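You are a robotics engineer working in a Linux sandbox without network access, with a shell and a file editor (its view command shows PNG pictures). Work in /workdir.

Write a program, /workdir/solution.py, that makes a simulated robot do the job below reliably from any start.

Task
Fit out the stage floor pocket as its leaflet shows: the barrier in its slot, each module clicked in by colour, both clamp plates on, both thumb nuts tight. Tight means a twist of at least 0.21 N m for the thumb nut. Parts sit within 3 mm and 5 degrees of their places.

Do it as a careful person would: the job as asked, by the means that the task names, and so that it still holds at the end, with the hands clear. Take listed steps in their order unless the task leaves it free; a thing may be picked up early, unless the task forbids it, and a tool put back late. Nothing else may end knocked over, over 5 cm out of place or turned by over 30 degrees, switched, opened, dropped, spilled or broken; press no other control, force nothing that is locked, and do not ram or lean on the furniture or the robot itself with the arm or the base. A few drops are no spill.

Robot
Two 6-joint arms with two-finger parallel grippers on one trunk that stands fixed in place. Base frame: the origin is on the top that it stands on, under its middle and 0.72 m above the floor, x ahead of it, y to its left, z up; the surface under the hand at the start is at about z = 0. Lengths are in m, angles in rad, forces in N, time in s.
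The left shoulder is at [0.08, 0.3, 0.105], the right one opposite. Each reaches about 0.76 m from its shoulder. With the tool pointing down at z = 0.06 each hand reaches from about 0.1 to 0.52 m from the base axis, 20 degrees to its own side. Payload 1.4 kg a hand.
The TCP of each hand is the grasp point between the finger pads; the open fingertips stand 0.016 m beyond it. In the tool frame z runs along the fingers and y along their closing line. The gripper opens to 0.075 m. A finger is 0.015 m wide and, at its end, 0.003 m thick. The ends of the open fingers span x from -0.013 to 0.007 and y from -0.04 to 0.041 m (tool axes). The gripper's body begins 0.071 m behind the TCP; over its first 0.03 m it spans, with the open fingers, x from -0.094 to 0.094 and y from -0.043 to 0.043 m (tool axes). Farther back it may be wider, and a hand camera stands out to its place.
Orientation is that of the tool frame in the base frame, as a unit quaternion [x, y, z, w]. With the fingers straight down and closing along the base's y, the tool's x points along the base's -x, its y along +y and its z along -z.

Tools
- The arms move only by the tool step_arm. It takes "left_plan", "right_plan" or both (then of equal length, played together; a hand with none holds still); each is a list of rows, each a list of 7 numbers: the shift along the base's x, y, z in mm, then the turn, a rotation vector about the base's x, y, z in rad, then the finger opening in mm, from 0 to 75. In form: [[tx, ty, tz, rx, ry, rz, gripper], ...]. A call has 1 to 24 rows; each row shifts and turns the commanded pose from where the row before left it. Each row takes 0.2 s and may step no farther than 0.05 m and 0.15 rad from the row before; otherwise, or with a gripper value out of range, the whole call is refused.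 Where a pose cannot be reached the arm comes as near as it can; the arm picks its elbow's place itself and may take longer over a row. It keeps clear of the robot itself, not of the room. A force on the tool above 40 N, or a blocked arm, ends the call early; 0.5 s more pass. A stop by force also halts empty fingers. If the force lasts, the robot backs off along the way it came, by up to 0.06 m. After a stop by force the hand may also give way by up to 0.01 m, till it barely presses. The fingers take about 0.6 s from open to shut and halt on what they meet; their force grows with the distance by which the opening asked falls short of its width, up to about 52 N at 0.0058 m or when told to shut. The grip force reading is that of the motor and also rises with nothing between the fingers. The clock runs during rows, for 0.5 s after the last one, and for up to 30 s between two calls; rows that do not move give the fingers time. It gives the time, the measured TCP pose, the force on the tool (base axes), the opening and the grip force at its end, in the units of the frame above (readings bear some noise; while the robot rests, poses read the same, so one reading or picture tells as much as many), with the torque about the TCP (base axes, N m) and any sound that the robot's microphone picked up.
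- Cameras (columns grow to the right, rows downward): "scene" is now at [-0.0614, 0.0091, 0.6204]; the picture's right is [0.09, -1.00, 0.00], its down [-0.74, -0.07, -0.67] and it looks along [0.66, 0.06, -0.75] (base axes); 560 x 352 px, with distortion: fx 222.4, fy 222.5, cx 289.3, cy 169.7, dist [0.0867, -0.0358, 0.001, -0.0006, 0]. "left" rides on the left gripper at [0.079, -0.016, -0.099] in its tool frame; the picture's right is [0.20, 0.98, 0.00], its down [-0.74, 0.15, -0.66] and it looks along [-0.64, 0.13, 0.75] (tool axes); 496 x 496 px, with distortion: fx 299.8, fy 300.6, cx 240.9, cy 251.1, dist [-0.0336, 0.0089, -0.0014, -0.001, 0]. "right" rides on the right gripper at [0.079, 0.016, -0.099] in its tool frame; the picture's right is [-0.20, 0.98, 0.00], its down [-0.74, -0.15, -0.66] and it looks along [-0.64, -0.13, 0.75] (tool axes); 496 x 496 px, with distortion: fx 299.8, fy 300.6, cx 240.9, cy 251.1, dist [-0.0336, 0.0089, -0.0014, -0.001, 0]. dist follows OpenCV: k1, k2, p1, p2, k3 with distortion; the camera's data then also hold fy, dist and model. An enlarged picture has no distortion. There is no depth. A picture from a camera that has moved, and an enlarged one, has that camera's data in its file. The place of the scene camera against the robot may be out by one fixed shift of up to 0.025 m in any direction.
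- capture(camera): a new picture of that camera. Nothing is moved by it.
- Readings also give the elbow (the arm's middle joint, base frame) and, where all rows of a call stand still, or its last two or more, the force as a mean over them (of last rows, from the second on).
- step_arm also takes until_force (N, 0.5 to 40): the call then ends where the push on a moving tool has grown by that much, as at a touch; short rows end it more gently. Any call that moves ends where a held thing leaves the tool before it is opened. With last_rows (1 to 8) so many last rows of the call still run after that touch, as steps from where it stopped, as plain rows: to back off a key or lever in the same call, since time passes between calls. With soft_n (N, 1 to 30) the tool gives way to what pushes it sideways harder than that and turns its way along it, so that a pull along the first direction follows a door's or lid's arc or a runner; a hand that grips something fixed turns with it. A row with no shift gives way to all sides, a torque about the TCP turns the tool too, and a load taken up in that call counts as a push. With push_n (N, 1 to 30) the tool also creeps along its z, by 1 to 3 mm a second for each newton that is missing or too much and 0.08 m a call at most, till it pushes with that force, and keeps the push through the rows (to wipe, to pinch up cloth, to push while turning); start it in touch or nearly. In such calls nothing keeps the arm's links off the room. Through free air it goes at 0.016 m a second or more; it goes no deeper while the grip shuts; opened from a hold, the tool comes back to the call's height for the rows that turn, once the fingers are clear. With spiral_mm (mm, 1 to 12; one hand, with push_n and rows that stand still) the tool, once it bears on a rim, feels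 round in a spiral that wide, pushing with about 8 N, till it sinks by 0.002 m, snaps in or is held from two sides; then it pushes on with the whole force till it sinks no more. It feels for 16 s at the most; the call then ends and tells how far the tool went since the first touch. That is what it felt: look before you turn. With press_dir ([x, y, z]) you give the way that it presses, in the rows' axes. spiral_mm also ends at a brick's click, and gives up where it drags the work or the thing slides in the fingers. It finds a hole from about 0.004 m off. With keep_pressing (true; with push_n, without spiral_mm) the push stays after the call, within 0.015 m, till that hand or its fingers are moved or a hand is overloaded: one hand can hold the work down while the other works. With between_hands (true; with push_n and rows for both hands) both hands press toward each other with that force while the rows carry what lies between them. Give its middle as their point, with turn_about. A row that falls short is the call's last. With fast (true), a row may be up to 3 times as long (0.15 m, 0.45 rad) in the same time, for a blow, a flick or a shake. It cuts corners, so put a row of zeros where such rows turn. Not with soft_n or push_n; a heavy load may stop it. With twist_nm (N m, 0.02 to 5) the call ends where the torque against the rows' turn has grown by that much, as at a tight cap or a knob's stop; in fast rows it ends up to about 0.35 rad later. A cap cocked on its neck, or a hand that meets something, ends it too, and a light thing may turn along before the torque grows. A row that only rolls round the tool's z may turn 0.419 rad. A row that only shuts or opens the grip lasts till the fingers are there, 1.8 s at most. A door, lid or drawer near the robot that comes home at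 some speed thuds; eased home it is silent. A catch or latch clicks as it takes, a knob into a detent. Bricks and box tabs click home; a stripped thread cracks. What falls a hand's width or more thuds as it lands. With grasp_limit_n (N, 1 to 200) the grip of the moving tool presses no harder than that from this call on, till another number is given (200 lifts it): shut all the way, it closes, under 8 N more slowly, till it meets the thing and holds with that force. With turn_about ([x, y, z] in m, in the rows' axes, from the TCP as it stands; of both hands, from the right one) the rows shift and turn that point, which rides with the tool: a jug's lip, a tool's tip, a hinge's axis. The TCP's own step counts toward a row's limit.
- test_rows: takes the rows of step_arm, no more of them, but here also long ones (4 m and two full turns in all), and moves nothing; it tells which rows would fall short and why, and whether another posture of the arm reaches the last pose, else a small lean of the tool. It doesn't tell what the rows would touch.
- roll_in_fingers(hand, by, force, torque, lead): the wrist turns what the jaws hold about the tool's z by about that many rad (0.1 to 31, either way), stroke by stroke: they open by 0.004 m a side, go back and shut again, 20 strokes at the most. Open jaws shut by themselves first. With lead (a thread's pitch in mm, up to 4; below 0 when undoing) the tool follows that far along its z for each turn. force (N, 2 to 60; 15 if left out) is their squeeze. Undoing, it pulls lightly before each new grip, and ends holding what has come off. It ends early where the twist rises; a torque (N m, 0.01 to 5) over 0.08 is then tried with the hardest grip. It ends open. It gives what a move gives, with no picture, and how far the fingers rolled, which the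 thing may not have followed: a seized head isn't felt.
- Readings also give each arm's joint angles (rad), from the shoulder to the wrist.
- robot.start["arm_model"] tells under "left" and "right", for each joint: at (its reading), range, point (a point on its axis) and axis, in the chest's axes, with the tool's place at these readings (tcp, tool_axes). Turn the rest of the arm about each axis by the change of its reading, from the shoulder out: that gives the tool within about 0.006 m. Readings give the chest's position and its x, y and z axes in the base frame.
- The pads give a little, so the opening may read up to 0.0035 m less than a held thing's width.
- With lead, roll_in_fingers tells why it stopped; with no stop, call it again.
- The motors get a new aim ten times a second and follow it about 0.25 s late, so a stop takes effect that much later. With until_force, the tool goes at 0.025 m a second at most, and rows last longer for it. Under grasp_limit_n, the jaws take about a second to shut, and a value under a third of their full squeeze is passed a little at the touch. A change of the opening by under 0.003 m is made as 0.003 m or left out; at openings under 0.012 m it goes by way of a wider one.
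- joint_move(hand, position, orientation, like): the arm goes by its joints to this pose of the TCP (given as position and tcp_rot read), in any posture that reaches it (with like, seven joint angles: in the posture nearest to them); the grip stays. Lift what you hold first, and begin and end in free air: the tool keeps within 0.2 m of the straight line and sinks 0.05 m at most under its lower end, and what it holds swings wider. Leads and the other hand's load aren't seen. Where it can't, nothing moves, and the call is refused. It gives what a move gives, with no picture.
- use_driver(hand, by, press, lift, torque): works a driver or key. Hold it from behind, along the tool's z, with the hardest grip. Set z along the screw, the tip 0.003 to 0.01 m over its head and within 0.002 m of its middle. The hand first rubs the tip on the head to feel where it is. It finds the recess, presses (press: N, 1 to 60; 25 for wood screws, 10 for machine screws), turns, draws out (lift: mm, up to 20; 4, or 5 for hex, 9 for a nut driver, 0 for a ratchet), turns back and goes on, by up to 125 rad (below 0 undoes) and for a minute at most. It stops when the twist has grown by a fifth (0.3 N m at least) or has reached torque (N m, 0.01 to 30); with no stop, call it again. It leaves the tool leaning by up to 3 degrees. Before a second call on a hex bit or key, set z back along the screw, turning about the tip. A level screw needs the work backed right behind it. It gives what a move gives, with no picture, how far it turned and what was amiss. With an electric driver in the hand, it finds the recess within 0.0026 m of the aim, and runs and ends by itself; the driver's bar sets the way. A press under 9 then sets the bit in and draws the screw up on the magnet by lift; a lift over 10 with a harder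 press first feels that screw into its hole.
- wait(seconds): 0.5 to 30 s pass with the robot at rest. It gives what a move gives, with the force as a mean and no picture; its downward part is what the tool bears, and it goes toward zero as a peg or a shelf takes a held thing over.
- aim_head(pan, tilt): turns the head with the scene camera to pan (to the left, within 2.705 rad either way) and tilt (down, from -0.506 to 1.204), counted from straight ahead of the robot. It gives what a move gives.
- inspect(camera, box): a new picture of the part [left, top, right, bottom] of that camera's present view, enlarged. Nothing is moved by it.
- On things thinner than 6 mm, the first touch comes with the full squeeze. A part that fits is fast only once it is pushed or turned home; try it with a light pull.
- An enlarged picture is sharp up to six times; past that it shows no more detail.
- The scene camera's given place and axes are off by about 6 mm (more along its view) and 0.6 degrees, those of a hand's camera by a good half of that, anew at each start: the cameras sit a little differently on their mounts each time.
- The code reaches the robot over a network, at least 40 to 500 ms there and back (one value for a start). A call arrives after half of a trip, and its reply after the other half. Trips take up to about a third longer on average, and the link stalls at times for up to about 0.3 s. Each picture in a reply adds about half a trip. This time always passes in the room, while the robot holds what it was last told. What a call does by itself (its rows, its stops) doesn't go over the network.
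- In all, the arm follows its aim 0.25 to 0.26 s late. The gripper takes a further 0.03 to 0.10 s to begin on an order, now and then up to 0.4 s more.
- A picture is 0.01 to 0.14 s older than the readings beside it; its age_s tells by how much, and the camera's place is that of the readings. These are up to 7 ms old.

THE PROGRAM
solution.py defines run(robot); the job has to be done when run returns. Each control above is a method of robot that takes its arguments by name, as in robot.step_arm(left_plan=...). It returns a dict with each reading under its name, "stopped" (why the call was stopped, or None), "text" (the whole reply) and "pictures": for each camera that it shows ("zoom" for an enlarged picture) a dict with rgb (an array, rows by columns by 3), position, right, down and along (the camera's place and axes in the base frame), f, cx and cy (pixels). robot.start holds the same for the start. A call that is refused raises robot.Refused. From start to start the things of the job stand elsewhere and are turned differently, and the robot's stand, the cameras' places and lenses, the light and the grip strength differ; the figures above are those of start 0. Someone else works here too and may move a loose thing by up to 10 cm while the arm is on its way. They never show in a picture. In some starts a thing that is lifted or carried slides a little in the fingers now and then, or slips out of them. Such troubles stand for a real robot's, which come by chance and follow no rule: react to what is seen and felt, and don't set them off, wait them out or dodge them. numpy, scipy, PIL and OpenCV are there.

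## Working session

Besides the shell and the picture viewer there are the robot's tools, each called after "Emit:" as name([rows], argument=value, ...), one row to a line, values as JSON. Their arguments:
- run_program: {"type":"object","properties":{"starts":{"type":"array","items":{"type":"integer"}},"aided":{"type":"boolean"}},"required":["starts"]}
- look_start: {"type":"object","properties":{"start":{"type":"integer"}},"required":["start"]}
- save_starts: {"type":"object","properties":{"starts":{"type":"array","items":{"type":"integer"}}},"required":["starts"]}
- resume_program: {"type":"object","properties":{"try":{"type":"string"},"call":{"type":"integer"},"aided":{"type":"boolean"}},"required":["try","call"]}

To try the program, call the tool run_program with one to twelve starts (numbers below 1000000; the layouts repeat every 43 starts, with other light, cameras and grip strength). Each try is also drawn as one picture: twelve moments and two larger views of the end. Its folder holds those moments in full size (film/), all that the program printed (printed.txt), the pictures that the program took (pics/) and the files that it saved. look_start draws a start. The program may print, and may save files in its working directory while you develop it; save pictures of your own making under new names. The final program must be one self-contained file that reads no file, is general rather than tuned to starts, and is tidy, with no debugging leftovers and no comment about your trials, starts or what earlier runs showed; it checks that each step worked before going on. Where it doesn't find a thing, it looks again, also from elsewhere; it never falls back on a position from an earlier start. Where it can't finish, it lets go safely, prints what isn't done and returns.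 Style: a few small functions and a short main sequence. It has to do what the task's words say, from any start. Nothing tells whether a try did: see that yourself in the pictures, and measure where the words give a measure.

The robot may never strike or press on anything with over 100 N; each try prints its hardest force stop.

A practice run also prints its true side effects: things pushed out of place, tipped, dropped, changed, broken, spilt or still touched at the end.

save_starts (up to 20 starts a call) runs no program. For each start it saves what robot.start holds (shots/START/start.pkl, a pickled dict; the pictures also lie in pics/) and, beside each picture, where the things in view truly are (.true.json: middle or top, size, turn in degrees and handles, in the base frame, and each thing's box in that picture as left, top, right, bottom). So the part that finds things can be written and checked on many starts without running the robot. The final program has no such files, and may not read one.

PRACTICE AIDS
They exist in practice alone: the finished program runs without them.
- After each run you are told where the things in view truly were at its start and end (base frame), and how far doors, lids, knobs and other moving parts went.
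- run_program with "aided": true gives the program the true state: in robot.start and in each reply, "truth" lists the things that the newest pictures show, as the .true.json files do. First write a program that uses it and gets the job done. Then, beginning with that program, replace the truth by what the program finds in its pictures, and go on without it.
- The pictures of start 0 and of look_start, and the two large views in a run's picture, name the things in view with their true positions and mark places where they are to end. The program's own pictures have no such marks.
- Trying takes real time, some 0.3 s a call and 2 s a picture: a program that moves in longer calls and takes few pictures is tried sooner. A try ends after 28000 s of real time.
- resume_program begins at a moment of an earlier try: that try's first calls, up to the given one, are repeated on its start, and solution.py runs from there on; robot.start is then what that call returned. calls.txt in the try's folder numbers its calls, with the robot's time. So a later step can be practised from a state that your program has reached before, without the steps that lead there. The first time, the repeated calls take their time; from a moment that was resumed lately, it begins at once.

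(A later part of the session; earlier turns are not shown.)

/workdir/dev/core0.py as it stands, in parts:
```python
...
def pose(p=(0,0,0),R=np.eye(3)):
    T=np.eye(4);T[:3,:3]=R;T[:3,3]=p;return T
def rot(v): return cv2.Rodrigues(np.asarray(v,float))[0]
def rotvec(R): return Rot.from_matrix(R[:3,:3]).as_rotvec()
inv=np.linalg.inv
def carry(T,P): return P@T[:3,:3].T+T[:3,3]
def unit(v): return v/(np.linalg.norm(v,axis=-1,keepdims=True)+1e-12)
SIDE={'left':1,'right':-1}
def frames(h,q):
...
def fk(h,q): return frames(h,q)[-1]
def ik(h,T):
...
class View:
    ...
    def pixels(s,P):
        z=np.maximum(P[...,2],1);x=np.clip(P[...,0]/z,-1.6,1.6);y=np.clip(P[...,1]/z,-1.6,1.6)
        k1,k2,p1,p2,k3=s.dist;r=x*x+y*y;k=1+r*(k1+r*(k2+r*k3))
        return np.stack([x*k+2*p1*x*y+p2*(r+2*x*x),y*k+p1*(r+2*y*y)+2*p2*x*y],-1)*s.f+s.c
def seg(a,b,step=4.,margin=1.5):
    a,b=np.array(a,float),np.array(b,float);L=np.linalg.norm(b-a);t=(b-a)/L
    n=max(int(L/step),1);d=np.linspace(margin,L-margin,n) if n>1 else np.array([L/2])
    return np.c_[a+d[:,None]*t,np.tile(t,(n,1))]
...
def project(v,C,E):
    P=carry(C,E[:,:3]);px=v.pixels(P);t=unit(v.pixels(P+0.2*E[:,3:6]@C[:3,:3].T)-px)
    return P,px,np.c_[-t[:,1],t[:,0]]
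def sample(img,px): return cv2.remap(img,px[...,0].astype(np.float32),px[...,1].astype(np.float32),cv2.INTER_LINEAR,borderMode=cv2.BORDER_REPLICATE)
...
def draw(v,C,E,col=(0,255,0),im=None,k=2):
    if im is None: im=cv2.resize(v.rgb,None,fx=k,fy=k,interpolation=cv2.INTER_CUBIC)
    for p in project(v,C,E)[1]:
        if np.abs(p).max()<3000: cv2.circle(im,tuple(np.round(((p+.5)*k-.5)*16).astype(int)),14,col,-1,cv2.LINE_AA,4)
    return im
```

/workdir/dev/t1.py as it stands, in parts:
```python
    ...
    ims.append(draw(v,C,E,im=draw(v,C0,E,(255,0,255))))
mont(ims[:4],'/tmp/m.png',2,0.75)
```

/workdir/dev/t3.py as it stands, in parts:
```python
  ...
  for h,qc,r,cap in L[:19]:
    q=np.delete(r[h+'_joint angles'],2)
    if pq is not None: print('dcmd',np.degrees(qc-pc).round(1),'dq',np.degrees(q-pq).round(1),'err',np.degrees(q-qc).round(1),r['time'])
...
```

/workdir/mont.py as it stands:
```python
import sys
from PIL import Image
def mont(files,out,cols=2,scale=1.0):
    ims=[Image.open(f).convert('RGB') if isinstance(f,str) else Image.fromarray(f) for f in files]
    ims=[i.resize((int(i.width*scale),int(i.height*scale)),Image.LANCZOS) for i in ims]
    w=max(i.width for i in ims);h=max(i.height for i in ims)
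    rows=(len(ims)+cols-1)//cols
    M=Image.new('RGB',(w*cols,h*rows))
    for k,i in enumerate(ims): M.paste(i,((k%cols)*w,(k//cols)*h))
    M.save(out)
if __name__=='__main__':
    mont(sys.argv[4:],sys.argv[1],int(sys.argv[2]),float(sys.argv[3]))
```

```bash
cd /workdir && cat > dev/t4.py <<'EOF'
import sys;sys.path[:0]=['dev','.']
from core0 import *
from mont import mont
import pickle
L=pickle.load(open('runs/006_start0/log.pkl','rb'));ims=[]
for tag,h,r,p in L:
    if tag!='gripz': continue
    v=View(p);T=fk(h,np.delete(r[h+'_joint angles'],2));C=inv(v.pose)@T
    im=cv2.resize((255*(v.rgb/255.)**0.7).astype(np.uint8),None,fx=1.4,fy=1.4,interpolation=cv2.INTER_CUBIC)
    side=abs(T[2,0])>0.7
    P=lambda a,z:tuple(np.round(v.pixels(carry(C,np.array([a,0,z] if side else [0,a,z],float)))*1.4).astype(int))
    for a in range(-100,101,20):
        cv2.line(im,P(a,20),P(a,-180),(0,255,255) if a else (255,0,0),1);cv2.putText(im,str(a),P(a,35),0,0.35,(0,0,255))
    for z in range(-180,21,20):
        cv2.line(im,P(-100,z),P(100,z),(0,255,255) if z else (255,0,0),1);cv2.putText(im,str(z),P(105,z),0,0.35,(0,0,255))
    ims.append(im);print(carry(inv(T),v.pose[:3,3]))
mont(ims[:4],'/tmp/m.png',2,1)
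mont([p['rgb'] for tag,h,r,p in L if tag in('orangez','yellowz','nutz','studz','greenz','white2z','nut2z','bar2','plate')],'/tmp/m2.png',3,0.9)
EOF
python3 dev/t4.py
```

```text
[-165.08 -533.58   35.46]
[ 481.98 -149.26   38.93]
[ 485.86 -137.83   38.56]
[-170.33 -532.7    38.58]
[-170.62 -532.25   38.64]
```

View /tmp/m.png

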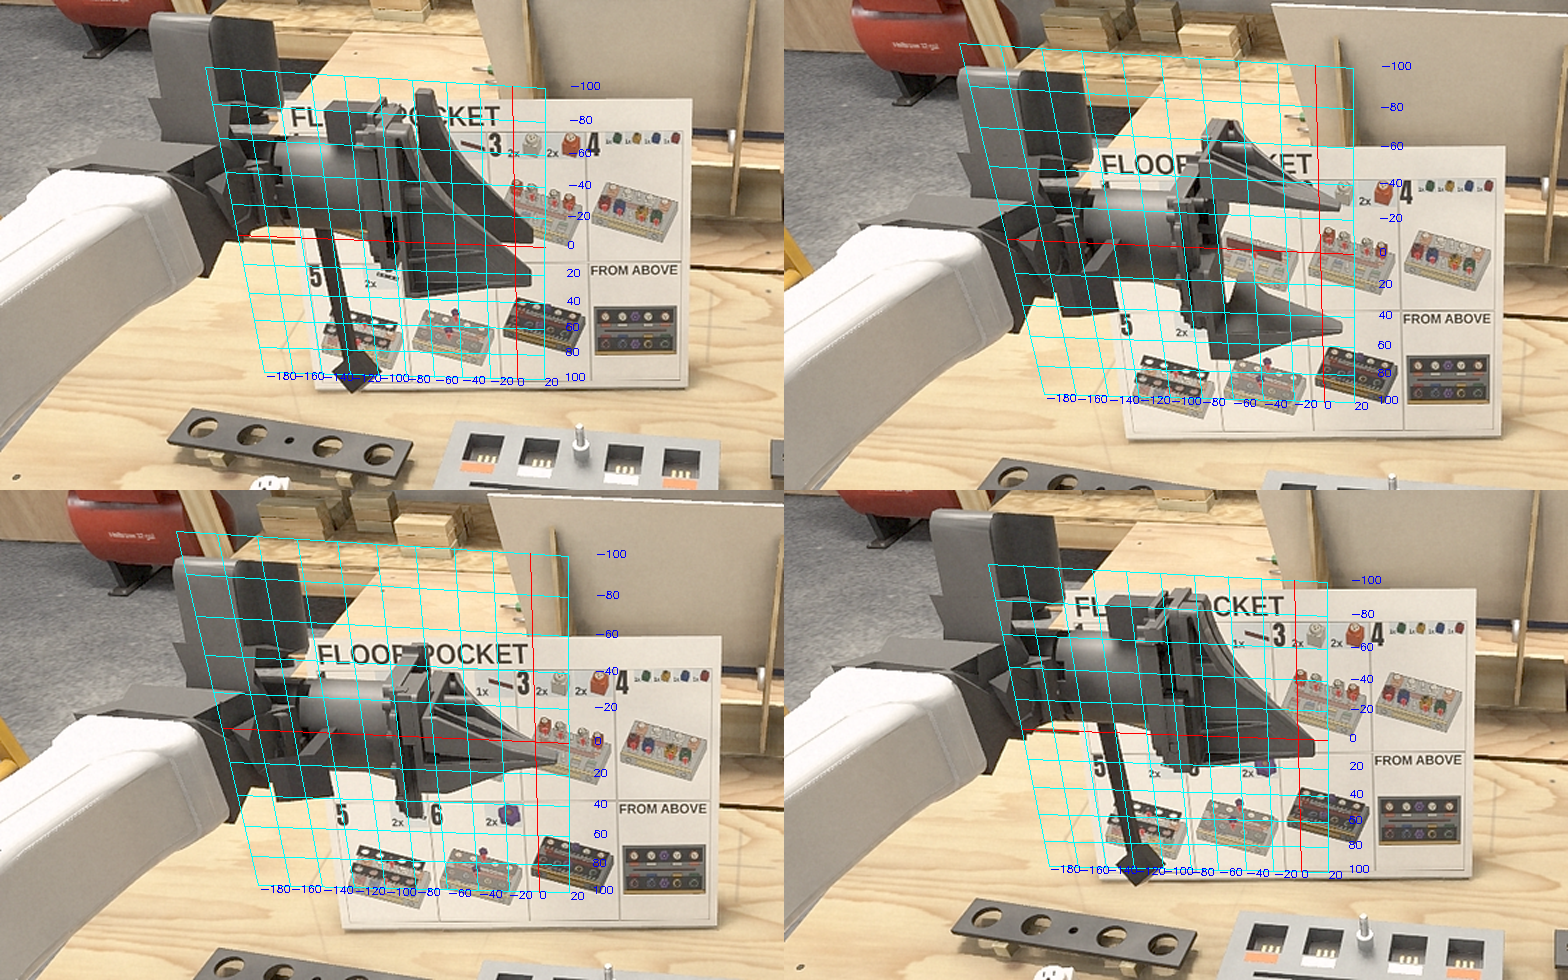

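View /tmp/m2.png

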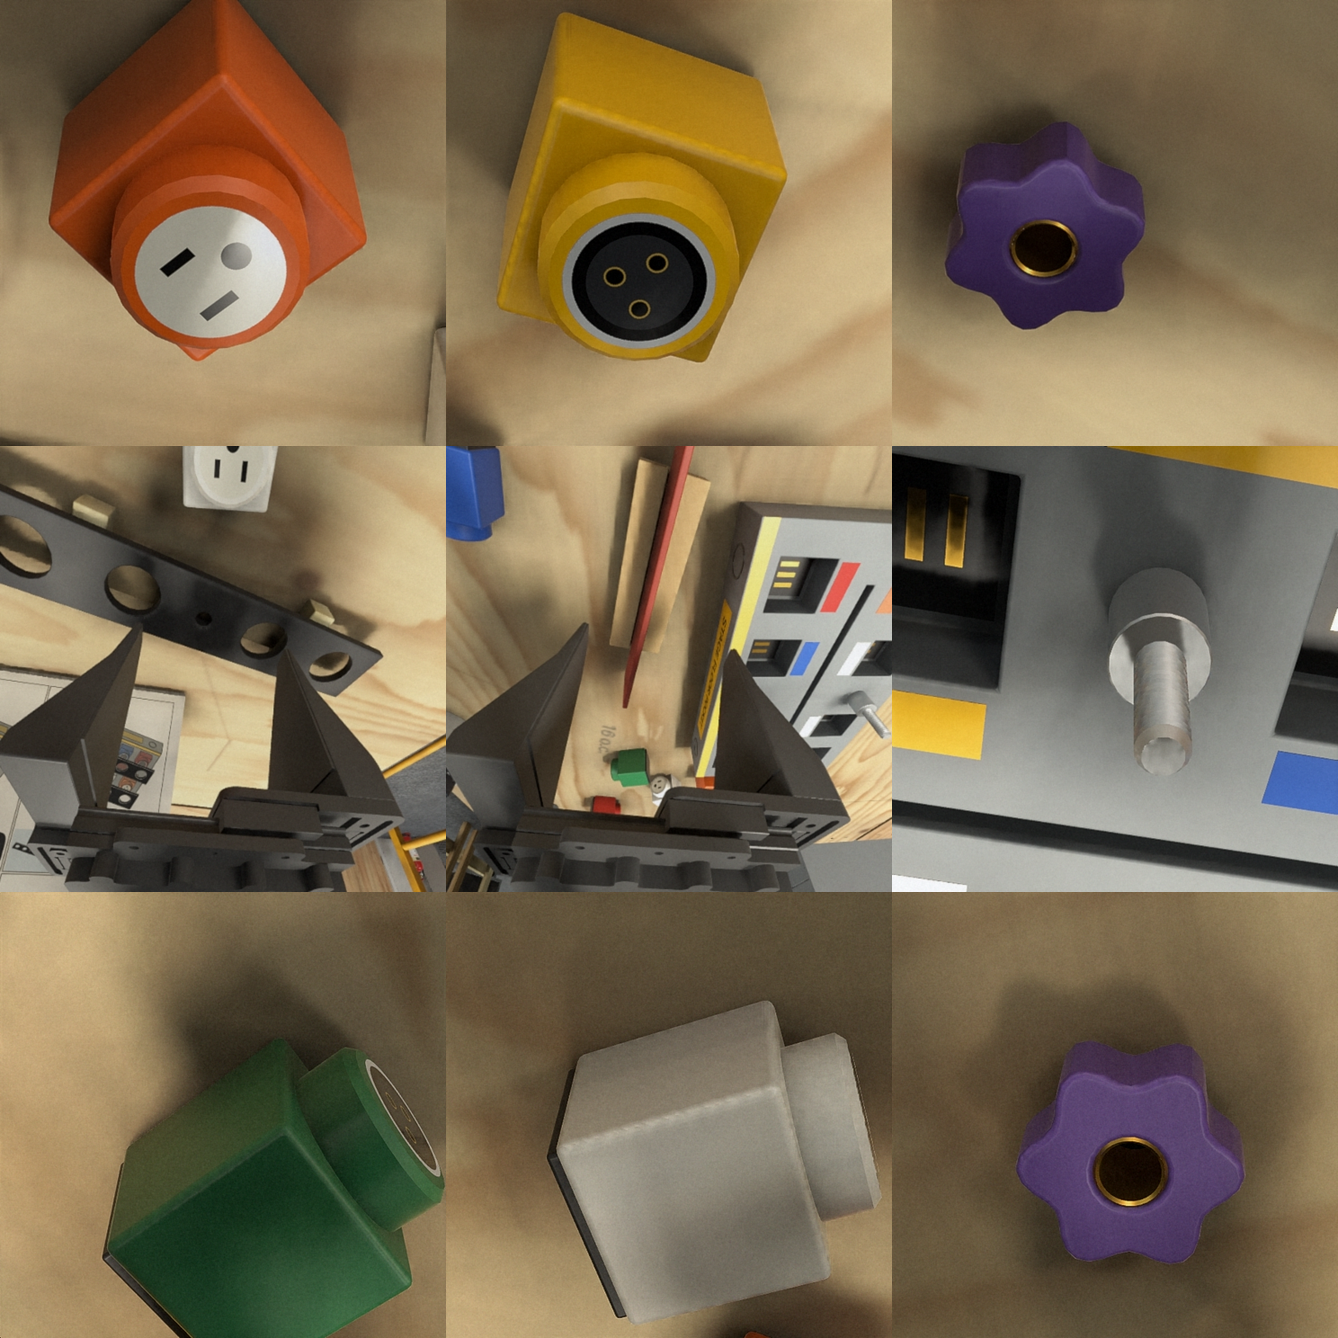

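```bash
cd /workdir
cat > dev/t5.py <<'EOF'
import sys;sys.path[:0]=['dev','.']
from core0 import *
import pickle
from scipy.optimize import least_squares
out=pickle.load(open('/tmp/err.pkl','rb'))
def torques(h,q):
    F=frames(h,q);ax=[(0,2),(1,1),(2,1),(3,1),(4,2),(5,2)]
    M=[(1,(0,0,130),1.5),(2,(130,0,50),1.0),(3,(50,0,20),.4),(4,(20,0,0),.4),(5,(-40,0,-90),.6)]
    t=np.zeros(6)
    for j in range(1,5):
        a=F[j][:3,ax[j][1]]*(SIDE[h] if j==4 else 1);o=F[j][:3,3]
        for k,c,m in M:
            if k>=j: t[j]+=a@np.cross((carry(F[k],np.array(c,float))-o)/1000,[0,0,-9.81*m])
    return t
for s in(0,2,4):
  for h in SIDE:
    D=[(ik(h,T),true) for s_,h_,qc,q,T,true,n,C,m in out if s_==s and h_==h]
    D=D[:3]+D[16:]+D[8:9]
    for sag in(0,1):
        def res(x):
            r=[]
            for q,true in D:
                P=fk(h,q+x[:6]+sag*x[12:18]*torques(h,q))@pose((79,0,-99))@pose(x[6:9],rot(x[9:12]))@pose((-79,0,99))
                r+=list(P[:3,3]-true[:3,3])+list(rotvec(P[:3,:3]@true[:3,:3].T)*250)
            return np.r_[r,x[:6]/0.04,x[6:9]/4,x[9:12]/0.007,x[12:]/np.array([1,.004,.004,.02,.02,1])]
        x=least_squares(res,np.zeros(18)).x;r=res(x)[:-18].reshape(-1,6)
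        print(s,h[0],'off',np.degrees(x[:6]).round(1),'mount',x[6:9].round(1),np.degrees(x[9:12]).round(1),'sag',np.degrees(x[13:17]),'rms',r.std(0).round(1))
print(torques(h,D[0][0]))
EOF
python3 dev/t5.py
```

```text
0 l off [ 2.1 -2.4  3.9 -4.7  2.3  0.9] mount [ 2.   1.1 -4. ] [ 0.1  0.2 -0. ] sag [0. 0. 0. 0.] rms [0.8 1.5 2.  1.4 1.3 1.3]
0 l off [ 2.1 -4.   4.1 -4.6  2.4  0.9] mount [ 1.7  1.2 -2.9] [ 0.2  0.4 -0.1] sag [ 0.17 -0.04  0.15  1.83] rms [0.7 1.5 1.  1.6 1.1 1.4]
0 r off [-0.6  0.1  2.2 -1.7  2.   4.1] mount [ 5.8 -0.2 -5. ] [-1.4 -0.3  0.1] sag [0. 0. 0. 0.] rms [ 3.3  4.4  1.8 16.4 12.5 13.5]
0 r off [ -0.5 -13.8  -0.8   0.2   2.1   4.2] mount [ 3.6 -0.1 13.1] [-1.5  0.6  0.1] sag [ 1.32  0.05  6.65 -0.7 ] rms [ 2.8  4.4  6.  14.3  9.5 13.5]
2 l off [ 1.3 -1.   2.2 -2.7  1.9  1.3] mount [-1.7 -1.8 -2.4] [-0.1 -0.  -0. ] sag [0. 0. 0. 0.] rms [0.5 1.  1.1 1.1 0.7 1.2]
2 l off [ 1.3 -1.9  2.  -2.4  1.9  1.3] mount [-1.9 -1.8 -0.6] [-0.1  0.1 -0. ] sag [0.1  0.   0.63 1.06] rms [0.5 1.  0.6 1.  0.7 1.2]
2 r off [ 0.1  0.6  0.8 -0.8  0.8  0.9] mount [ 8.9 -0.3 -6. ] [-0.5 -0.1  0. ] sag [0. 0. 0. 0.] rms [0.7 0.9 0.7 0.9 0.6 1.6]
2 r off [ 0.1 -0.2 -0.3 -0.4  0.8  0.9] mount [ 8.7 -0.3 -3.3] [-0.5  0.   0. ] sag [ 0.08  0.13  0.91 -0.11] rms [0.6 0.8 0.6 0.7 0.5 1.6]
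4 l off [ 1.1 -1.6  3.1 -3.6  0.9 -0.4] mount [ 2.6 -1.6 -2.5] [-0.  -0.2  0. ] sag [0. 0. 0. 0.] rms [0.4 1.  1.3 1.1 0.9 1.2]
4 l off [ 1.1 -2.8  2.8 -3.3  0.9 -0.4] mount [ 2.3 -1.5 -0.9] [-0.  -0.1  0. ] sag [0.13 0.01 0.49 1.21] rms [0.5 1.  0.6 1.2 0.9 1.2]
4 r off [-0.1  1.8 -0.3 -0.3  0.7 -2.4] mount [ 1.6  2.3 -6.5] [-0.5 -0.5 -0.1] sag [0. 0. 0. 0.] rms [1.  0.9 1.3 0.8 1.2 1.1]
4 r off [-0.1  2.3 -1.3  0.1  0.7 -2.3] mount [ 1.6  2.4 -4.4] [-0.5 -0.4 -0.1] sag [-0.05  0.09  0.75 -0.1 ] rms [1.1 0.8 1.2 0.7 1.2 1. ]
[0.   8.3  4.83 0.04 0.01 0.  ]
```

```bash
cd /workdir && cat > dev/t6.py <<'EOF'
import sys;sys.path[:0]=['dev','.']
from core0 import *
from mont import mont
import pickle
L=pickle.load(open('runs/006_start0/log.pkl','rb'));ims=[]
Ms={'left':[],'right':[]}
for s in(0,2,4):
  for h,qc,r,cap in pickle.load(open(f'runs/005_start{s}/log.pkl','rb')):
    if cap: Ms[h].append(inv(fk(h,np.delete(r[h+'_joint angles'],2)))@View(cap['pictures'][h]).pose)
for h in Ms:
    M=np.median(Ms[h],0);print(h,M[:3,3],np.round(rotvec(M),4).tolist(),M[:3,:3].round(4).tolist());Ms[h]=pose(M[:3,3],rot(rotvec(M)))
C=inv(Ms['left']@pose())
for tag,h,r,p in [l for l in L if l[0]=='hand'][2::2]+[l for l in L if l[0]=='nut']:
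    v=View(p);g=r['left_finger_gap']*500;print(g*2)
    v.rgb=(255*(v.rgb/255.)**0.6).astype(np.uint8)
    E=np.vstack([seg((a[0],s*g,a[1]),(b[0],s*g,b[1]),2) for s in(-1,1) for a,b in(((7,16),(7,-70)),((7,16),(-8,16)),((-8,16),(-85,-65)))])
    ims.append(draw(v,C,E,k=3)[520:1300,0:1400])
mont(ims[1:],'/tmp/m.png',1,0.9)
EOF
python3 dev/t6.py
```

```text
left [ 78.93 -16.24 -99.8 ] [-0.599, -0.4882, 1.3024] [[0.2039, -0.7382, -0.6428], [0.979, 0.1546, 0.1333], [0.0007, -0.6565, 0.7543]]
right [  78.9    16.74 -100.02] [-0.5147, -0.6322, 1.6881] [[-0.2013, -0.7389, -0.643], [0.9795, -0.1513, -0.1327], [0.0004, -0.6565, 0.7544]]
0.0
33.9
74.89999999999999
```

View /tmp/m.png

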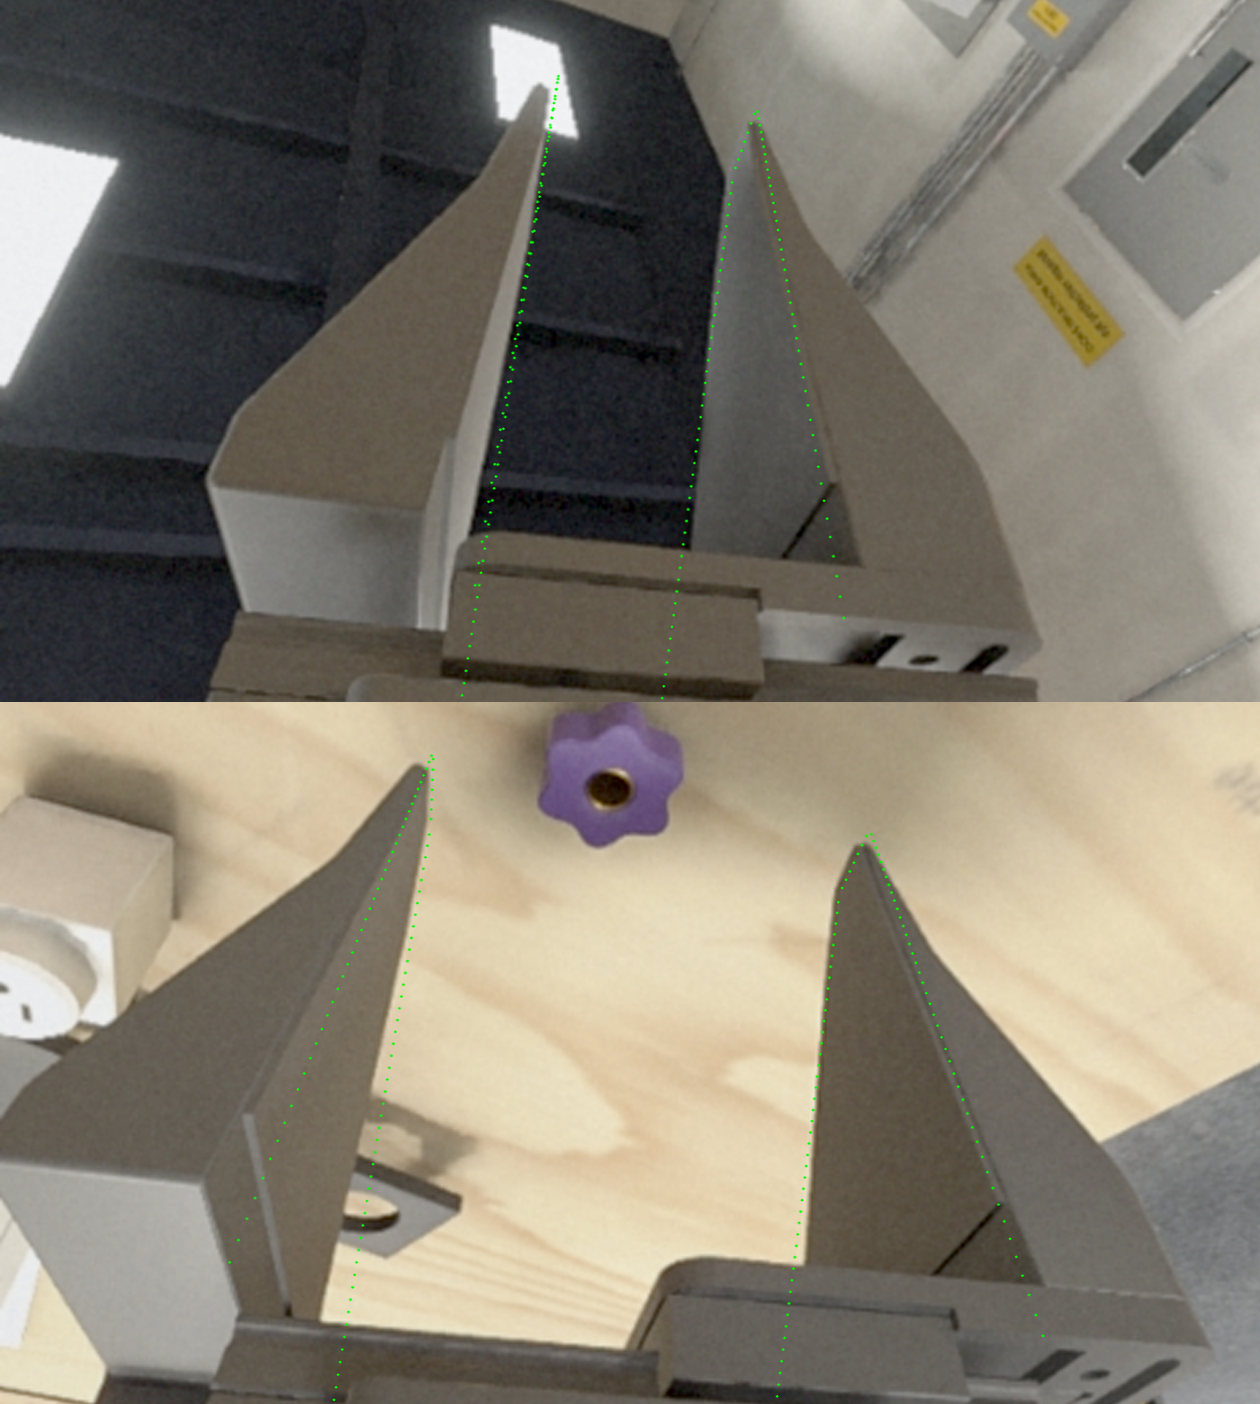

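```bash
cd /workdir && cat > dev/t7.py <<'EOF'
import sys;sys.path[:0]=['dev','.']
from core0 import *
from mont import mont
import pickle
from scipy.optimize import least_squares
from scipy.sparse import lil_matrix
MOUNT={'left':pose((78.9,-16.4,-99.9),rot((-0.599,-0.4882,1.3024))),'right':pose((78.9,16.6,-99.9),rot((-0.5147,-0.6322,1.6881)))}
pics=[]
for s in range(20):
    S=pickle.load(open(f'shots/{s}/start.pkl','rb'))
    for h in SIDE: pics.append((s,h,View(S['pictures'][h]),S[h+'_finger_gap']*500))
def model(p,g):
    A=[(p[0],0,16),(p[1],0,16),(p[2],0,-8),(p[3],0,-32),(p[4],0,-52)]
    B=[(p[0],p[5],16),(p[6],p[7],p[8]),(p[9],p[10],-48)]
    out=[]
    for s in(-1,1):
        f=lambda a:np.array([a[0],s*(g+a[1]),a[2]])
        for a,b,n in [(A[0],A[1],8),(A[1],A[2],12),(A[2],A[3],10),(A[3],A[4],8),(B[0],B[1],14),(B[1],B[2],16),(A[0],B[0],3)]:
            a,b=f(a),f(b);k=(np.arange(n)+1)/(n+1)
            out.append(np.c_[a+k[:,None]*(b-a),np.tile(unit(b-a),(n,1))])
    return np.vstack(out)
p=np.array([7,-8,-28,-50,-70,2.5,7.5,7,-8,9,24.]);p0=p.copy()
xs=np.zeros((40,6))
cam=lambda h,x:inv(MOUNT[h]@pose(x[:3],rot(x[3:])))
for it,reach in enumerate((16,12,8,5,3,2,2)):
    obs=[]
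    for (s,h,v,g),x in zip(pics,xs):
        P,px,n=project(v,cam(h,x),model(p,g))
        # dark on the finger side
        d=np.arange(-reach-1,reach+1.01,0.5);prof=sample(v.tone,px[:,None]+d[None,:,None]*n[:,None]).mean(2)
        sg=np.ones(len(px));m=len(px)//2;sg[38:68]*=-1;sg[m:]=-sg[:m];sg[68:71]*=-1;sg[m+68:]*=-1
        gr=(prof[:,2:]-prof[:,:-2])*sg[:,None]
        if it==0 and s==0 and h=='left': flip=np.sign(gr.sum());print(np.round(gr.sum(1)*flip))
        gr*=flip;i=np.clip(gr.argmax(1),1,gr.shape[1]-2);a=np.arange(len(i))
        o=d[1:-1][i]+0.25*np.clip((gr[a,i-1]-gr[a,i+1])/np.minimum(gr[a,i-1]-2*gr[a,i]+gr[a,i+1],-1e-6),-2,2)
        obs.append((px+o[:,None]*n,n,np.clip(gr[a,i]/1.5,0,1)))
    def res(z):
        r=[]
        for k,((s,h,v,g),(t,n,w)) in enumerate(zip(pics,obs)):
            x=z[11+6*k:17+6*k];e=((v.pixels(carry(cam(h,x),model(z[:11],g)[:,:3]))-t)*n).sum(1)*w
            r+=[np.sign(e)*np.sqrt(np.log1p((e/(reach/4))**2))*reach/4/0.5,x/np.r_[2.5,2.5,4,.005,.005,.005]]
        return np.concatenate(r+[(z[:11]-p0)/5])
    N=len(obs[0][0])+6;sp=lil_matrix((N*40+11,251));sp[:,:11]=1
    for k in range(40): sp[N*k:N*k+N,11+6*k:17+6*k]=1
    z=least_squares(res,np.r_[p,xs.ravel()],jac_sparsity=sp,x_scale='jac',max_nfev=12).x;p=z[:11];xs=z[11:].reshape(40,6)
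    print(p.round(1),np.std(res(z)).round(2))
print(xs.mean(0),xs.std(0)*[1,1,1,57,57,57])
for k in(0,1,4,5,8,9):
    h=pics[k][1];print(pics[k][:2],MOUNT[h][:3,:3]@xs[k,:3],np.degrees(MOUNT[h][:3,:3]@xs[k,3:]))
mont([draw(pics[k][2],cam(pics[k][1],xs[k]),model(p,pics[k][3]),k=3)[520:1200] for k in(5,8)],'/tmp/m.png',1,0.8)
EOF
python3 dev/t7.py
```

```text
[ 2.  1.  1.  0.  5. 12. 12. 12. 13. 13. 13. 12. 11. 11. 10. 10.  1. 11. 10. 11. 11.  5.  6.  3.  4.  5.  4.  6. 12. 12. 12. 12. 12. 10. 10.  4. -1. -1. -4. -3. -3. -2.
 -1.  3.  8.  8.  8.  9.  9. 10. 11. 11. 12. 12. 12. 12. 13. 13. 13. 13. 12. 12. 13. 12. 11.  6. 13. 14.  7.  7.  9.  1. -0. -4. -4.  6. 12. 12. 13. 13. 13. 14. 14. 13.
  8. 11. 15. 15. 16. 16. 16. 10. 11. 10.  6.  4. 10. 11.  0.  1. 15.  8. -0. -1. -0.  0. -0. -0.  1.  3.  7.  6.  6.  6.  7.  7.  6.  6.  6.  6.  7. 12. 12. 11. 11. 11.
 11. 12. 12. 11. 12. 13. 12. 11. 11. 13. 13. 12.  7. -1. -2. -3.]
[  5.2  -6.6 -24.4 -39.3 -52.5   2.9   9.1   5.2 -14.5  10.9  16.5] 3.33
[  5.3  -6.5 -24.6 -40.1 -51.1   2.6   8.6   5.6 -15.6  11.1  16.4] 1.9
[  5.1  -6.5 -24.6 -40.1 -51.1   2.7   8.6   5.5 -15.4  11.2  16.2] 1.22
[  5.2  -6.5 -24.6 -40.1 -50.9   2.6   8.6   5.5 -15.3  11.2  16.2] 0.81
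[  5.2  -6.5 -24.6 -40.1 -50.6   2.6   8.5   5.5 -15.2  11.   16.5] 0.61
[  5.3  -6.4 -24.5 -40.1 -50.    2.6   8.4   5.6 -15.   10.7  16.9] 0.53
[  5.3  -6.4 -24.5 -40.1 -50.1   2.6   8.4   5.6 -15.   10.7  16.9] 0.53
[-0.09 -0.22  2.84  0.    0.    0.  ] [2.19 1.93 4.1  0.21 0.39 0.54]
(0, 'left') [ 1.08  2.13 -1.07] [ 0.61  0.31 -0.18]
(0, 'right') [ 1.67 -3.03 -0.89] [-0.71  0.32  0.31]
(2, 'left') [-2.52 -0.47  0.17] [ 0.59 -0.09 -0.03]
(2, 'right') [ 5.99 -1.68 -4.1 ] [-1.01  0.24  0.35]
(4, 'left') [ 1.26  0.14 -0.14] [0.61 0.07 0.2 ]
(4, 'right') [-1.43  0.32 -0.02] [-1.11 -0.23  0.17]
```

View /tmp/m.png

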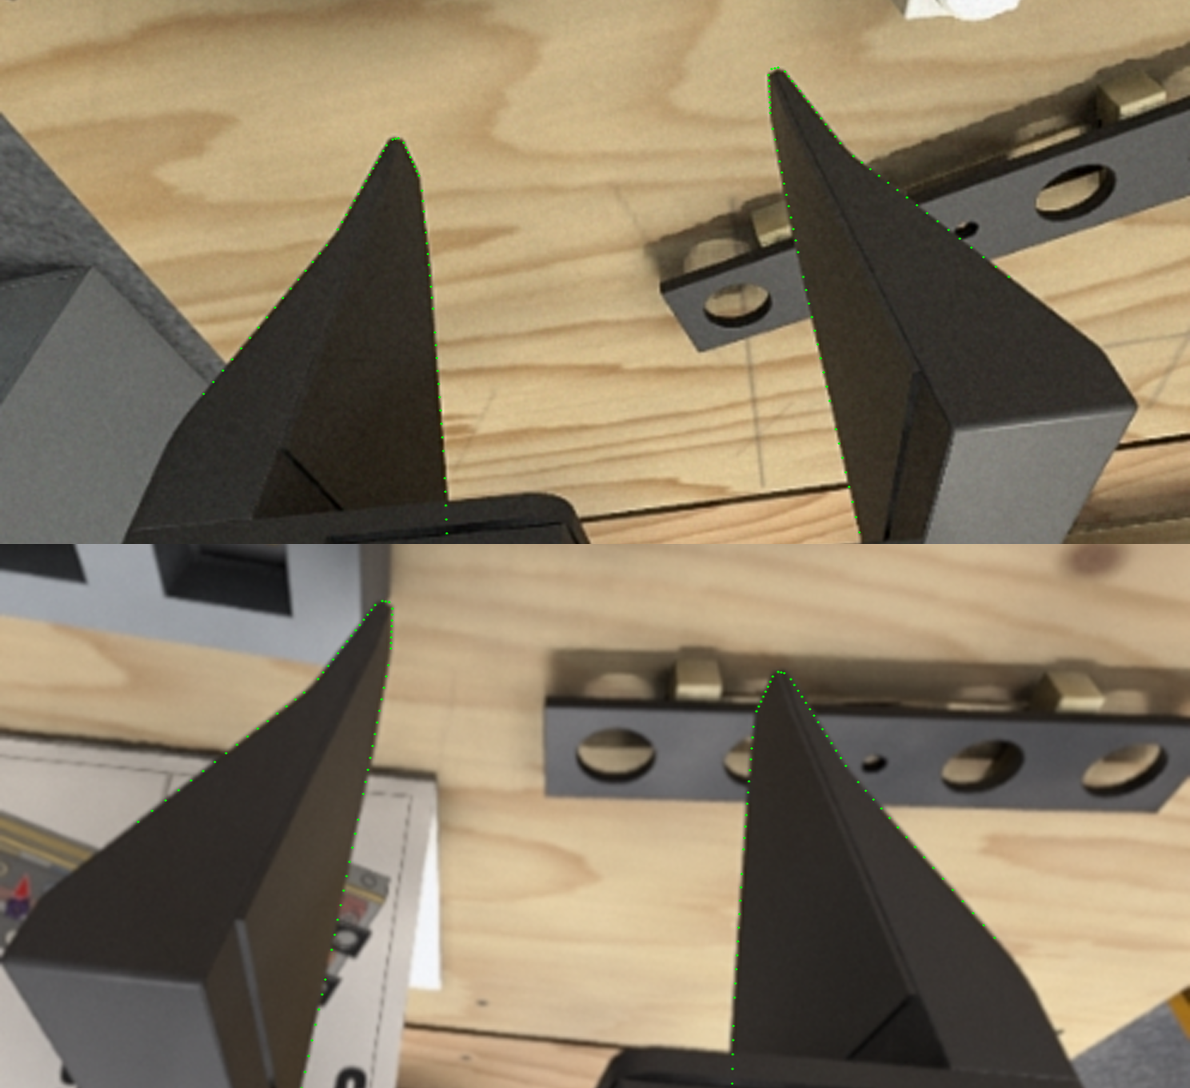

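```bash
cd /workdir && python3 - <<'EOF'
s=open('dev/t7.py').read()
s=s.replace("A=[(p[0],0,16),(p[1],0,16),(p[2],0,-8),(p[3],0,-32),(p[4],0,-52)]","A=[(p[0],p[11],16),(p[1],p[11],16),(p[2],p[12],-8),(p[3],p[13],-32),(p[4],p[14],-45)]")
s=s.replace("p=np.array([7,-8,-28,-50,-70,2.5,7.5,7,-8,9,24.]);p0=p.copy()","p=np.array([6,-7,-24.5,-40,-46,2.6,8.4,5.6,-15,10.7,17,0,0,0,0.]);p0=p.copy()")
s=s.replace("z[11+6*k:17+6*k]","z[15+6*k:21+6*k]").replace("z[:11]","z[:15]").replace("z[11:]","z[15:]").replace("N*40+11,251","N*40+15,255").replace("sp[:,:11]","sp[:,:15]").replace("11+6*k:17+6*k","15+6*k:21+6*k").replace("-p0)/5","-p0)/10").replace("max_nfev=12","max_nfev=25,tr_options=dict(atol=1e-12,btol=1e-12)").replace(";print(np.round(gr.sum(1)*flip))","").replace("(16,12,8,5,3,2,2)","(14,8,4,2,2,2)")
s=s.replace("print(xs.mean(0),","print(xs[::2].mean(0)*[1,1,1,57,57,57],xs[1::2].mean(0)*[1,1,1,57,57,57],")
open('dev/t7.py','w').write(s)
EOF
python3 dev/t7.py
```

```text
[  4.6  -7.2 -26.8 -47.1 -56.1   3.9   5.9   8.  -12.8   6.5  21.9   1.    1.2   2.5   2.9] 2.5
[  4.8  -7.2 -27.2 -49.2 -60.5   3.8   5.2   8.4 -12.2   5.6  23.    1.    1.4   3.    3.7] 1.12
[  4.7  -7.3 -27.6 -49.7 -61.7   3.8   5.1   8.5 -12.1   5.4  23.3   1.    1.5   3.2   3.9] 0.57
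[  4.7  -7.3 -27.6 -49.7 -61.9   3.8   5.1   8.5 -12.    5.4  23.3   1.    1.4   3.2   4. ] 0.39
[  4.7  -7.3 -27.6 -49.8 -61.8   3.7   5.1   8.5 -11.9   5.3  23.3   1.    1.4   3.2   3.9] 0.39
[  4.7  -7.3 -27.6 -49.8 -61.8   3.8   5.1   8.5 -11.9   5.3  23.3   1.    1.4   3.2   3.9] 0.38
[ 0.41  0.4  -1.11 -0.03  0.06  0.07] [-0.55 -0.06  0.4   0.03  0.08  0.19] [1.64 2.21 4.28 0.15 0.14 0.17]
(0, 'left') [ 2.84  0.9  -3.91] [0.11 0.26 0.01]
(0, 'right') [ 3.56 -1.61 -3.52] [-0.14  0.17  0.2 ]
(2, 'left') [-1.18 -2.25 -2.65] [-0.08 -0.05  0.09]
(2, 'right') [ 8.34 -0.18 -6.64] [-0.44 -0.02  0.2 ]
(4, 'left') [ 3.08 -1.52 -2.68] [-0.05 -0.04  0.34]
(4, 'right') [-0.08  1.97 -2.84] [-0.44 -0.13  0.  ]
```

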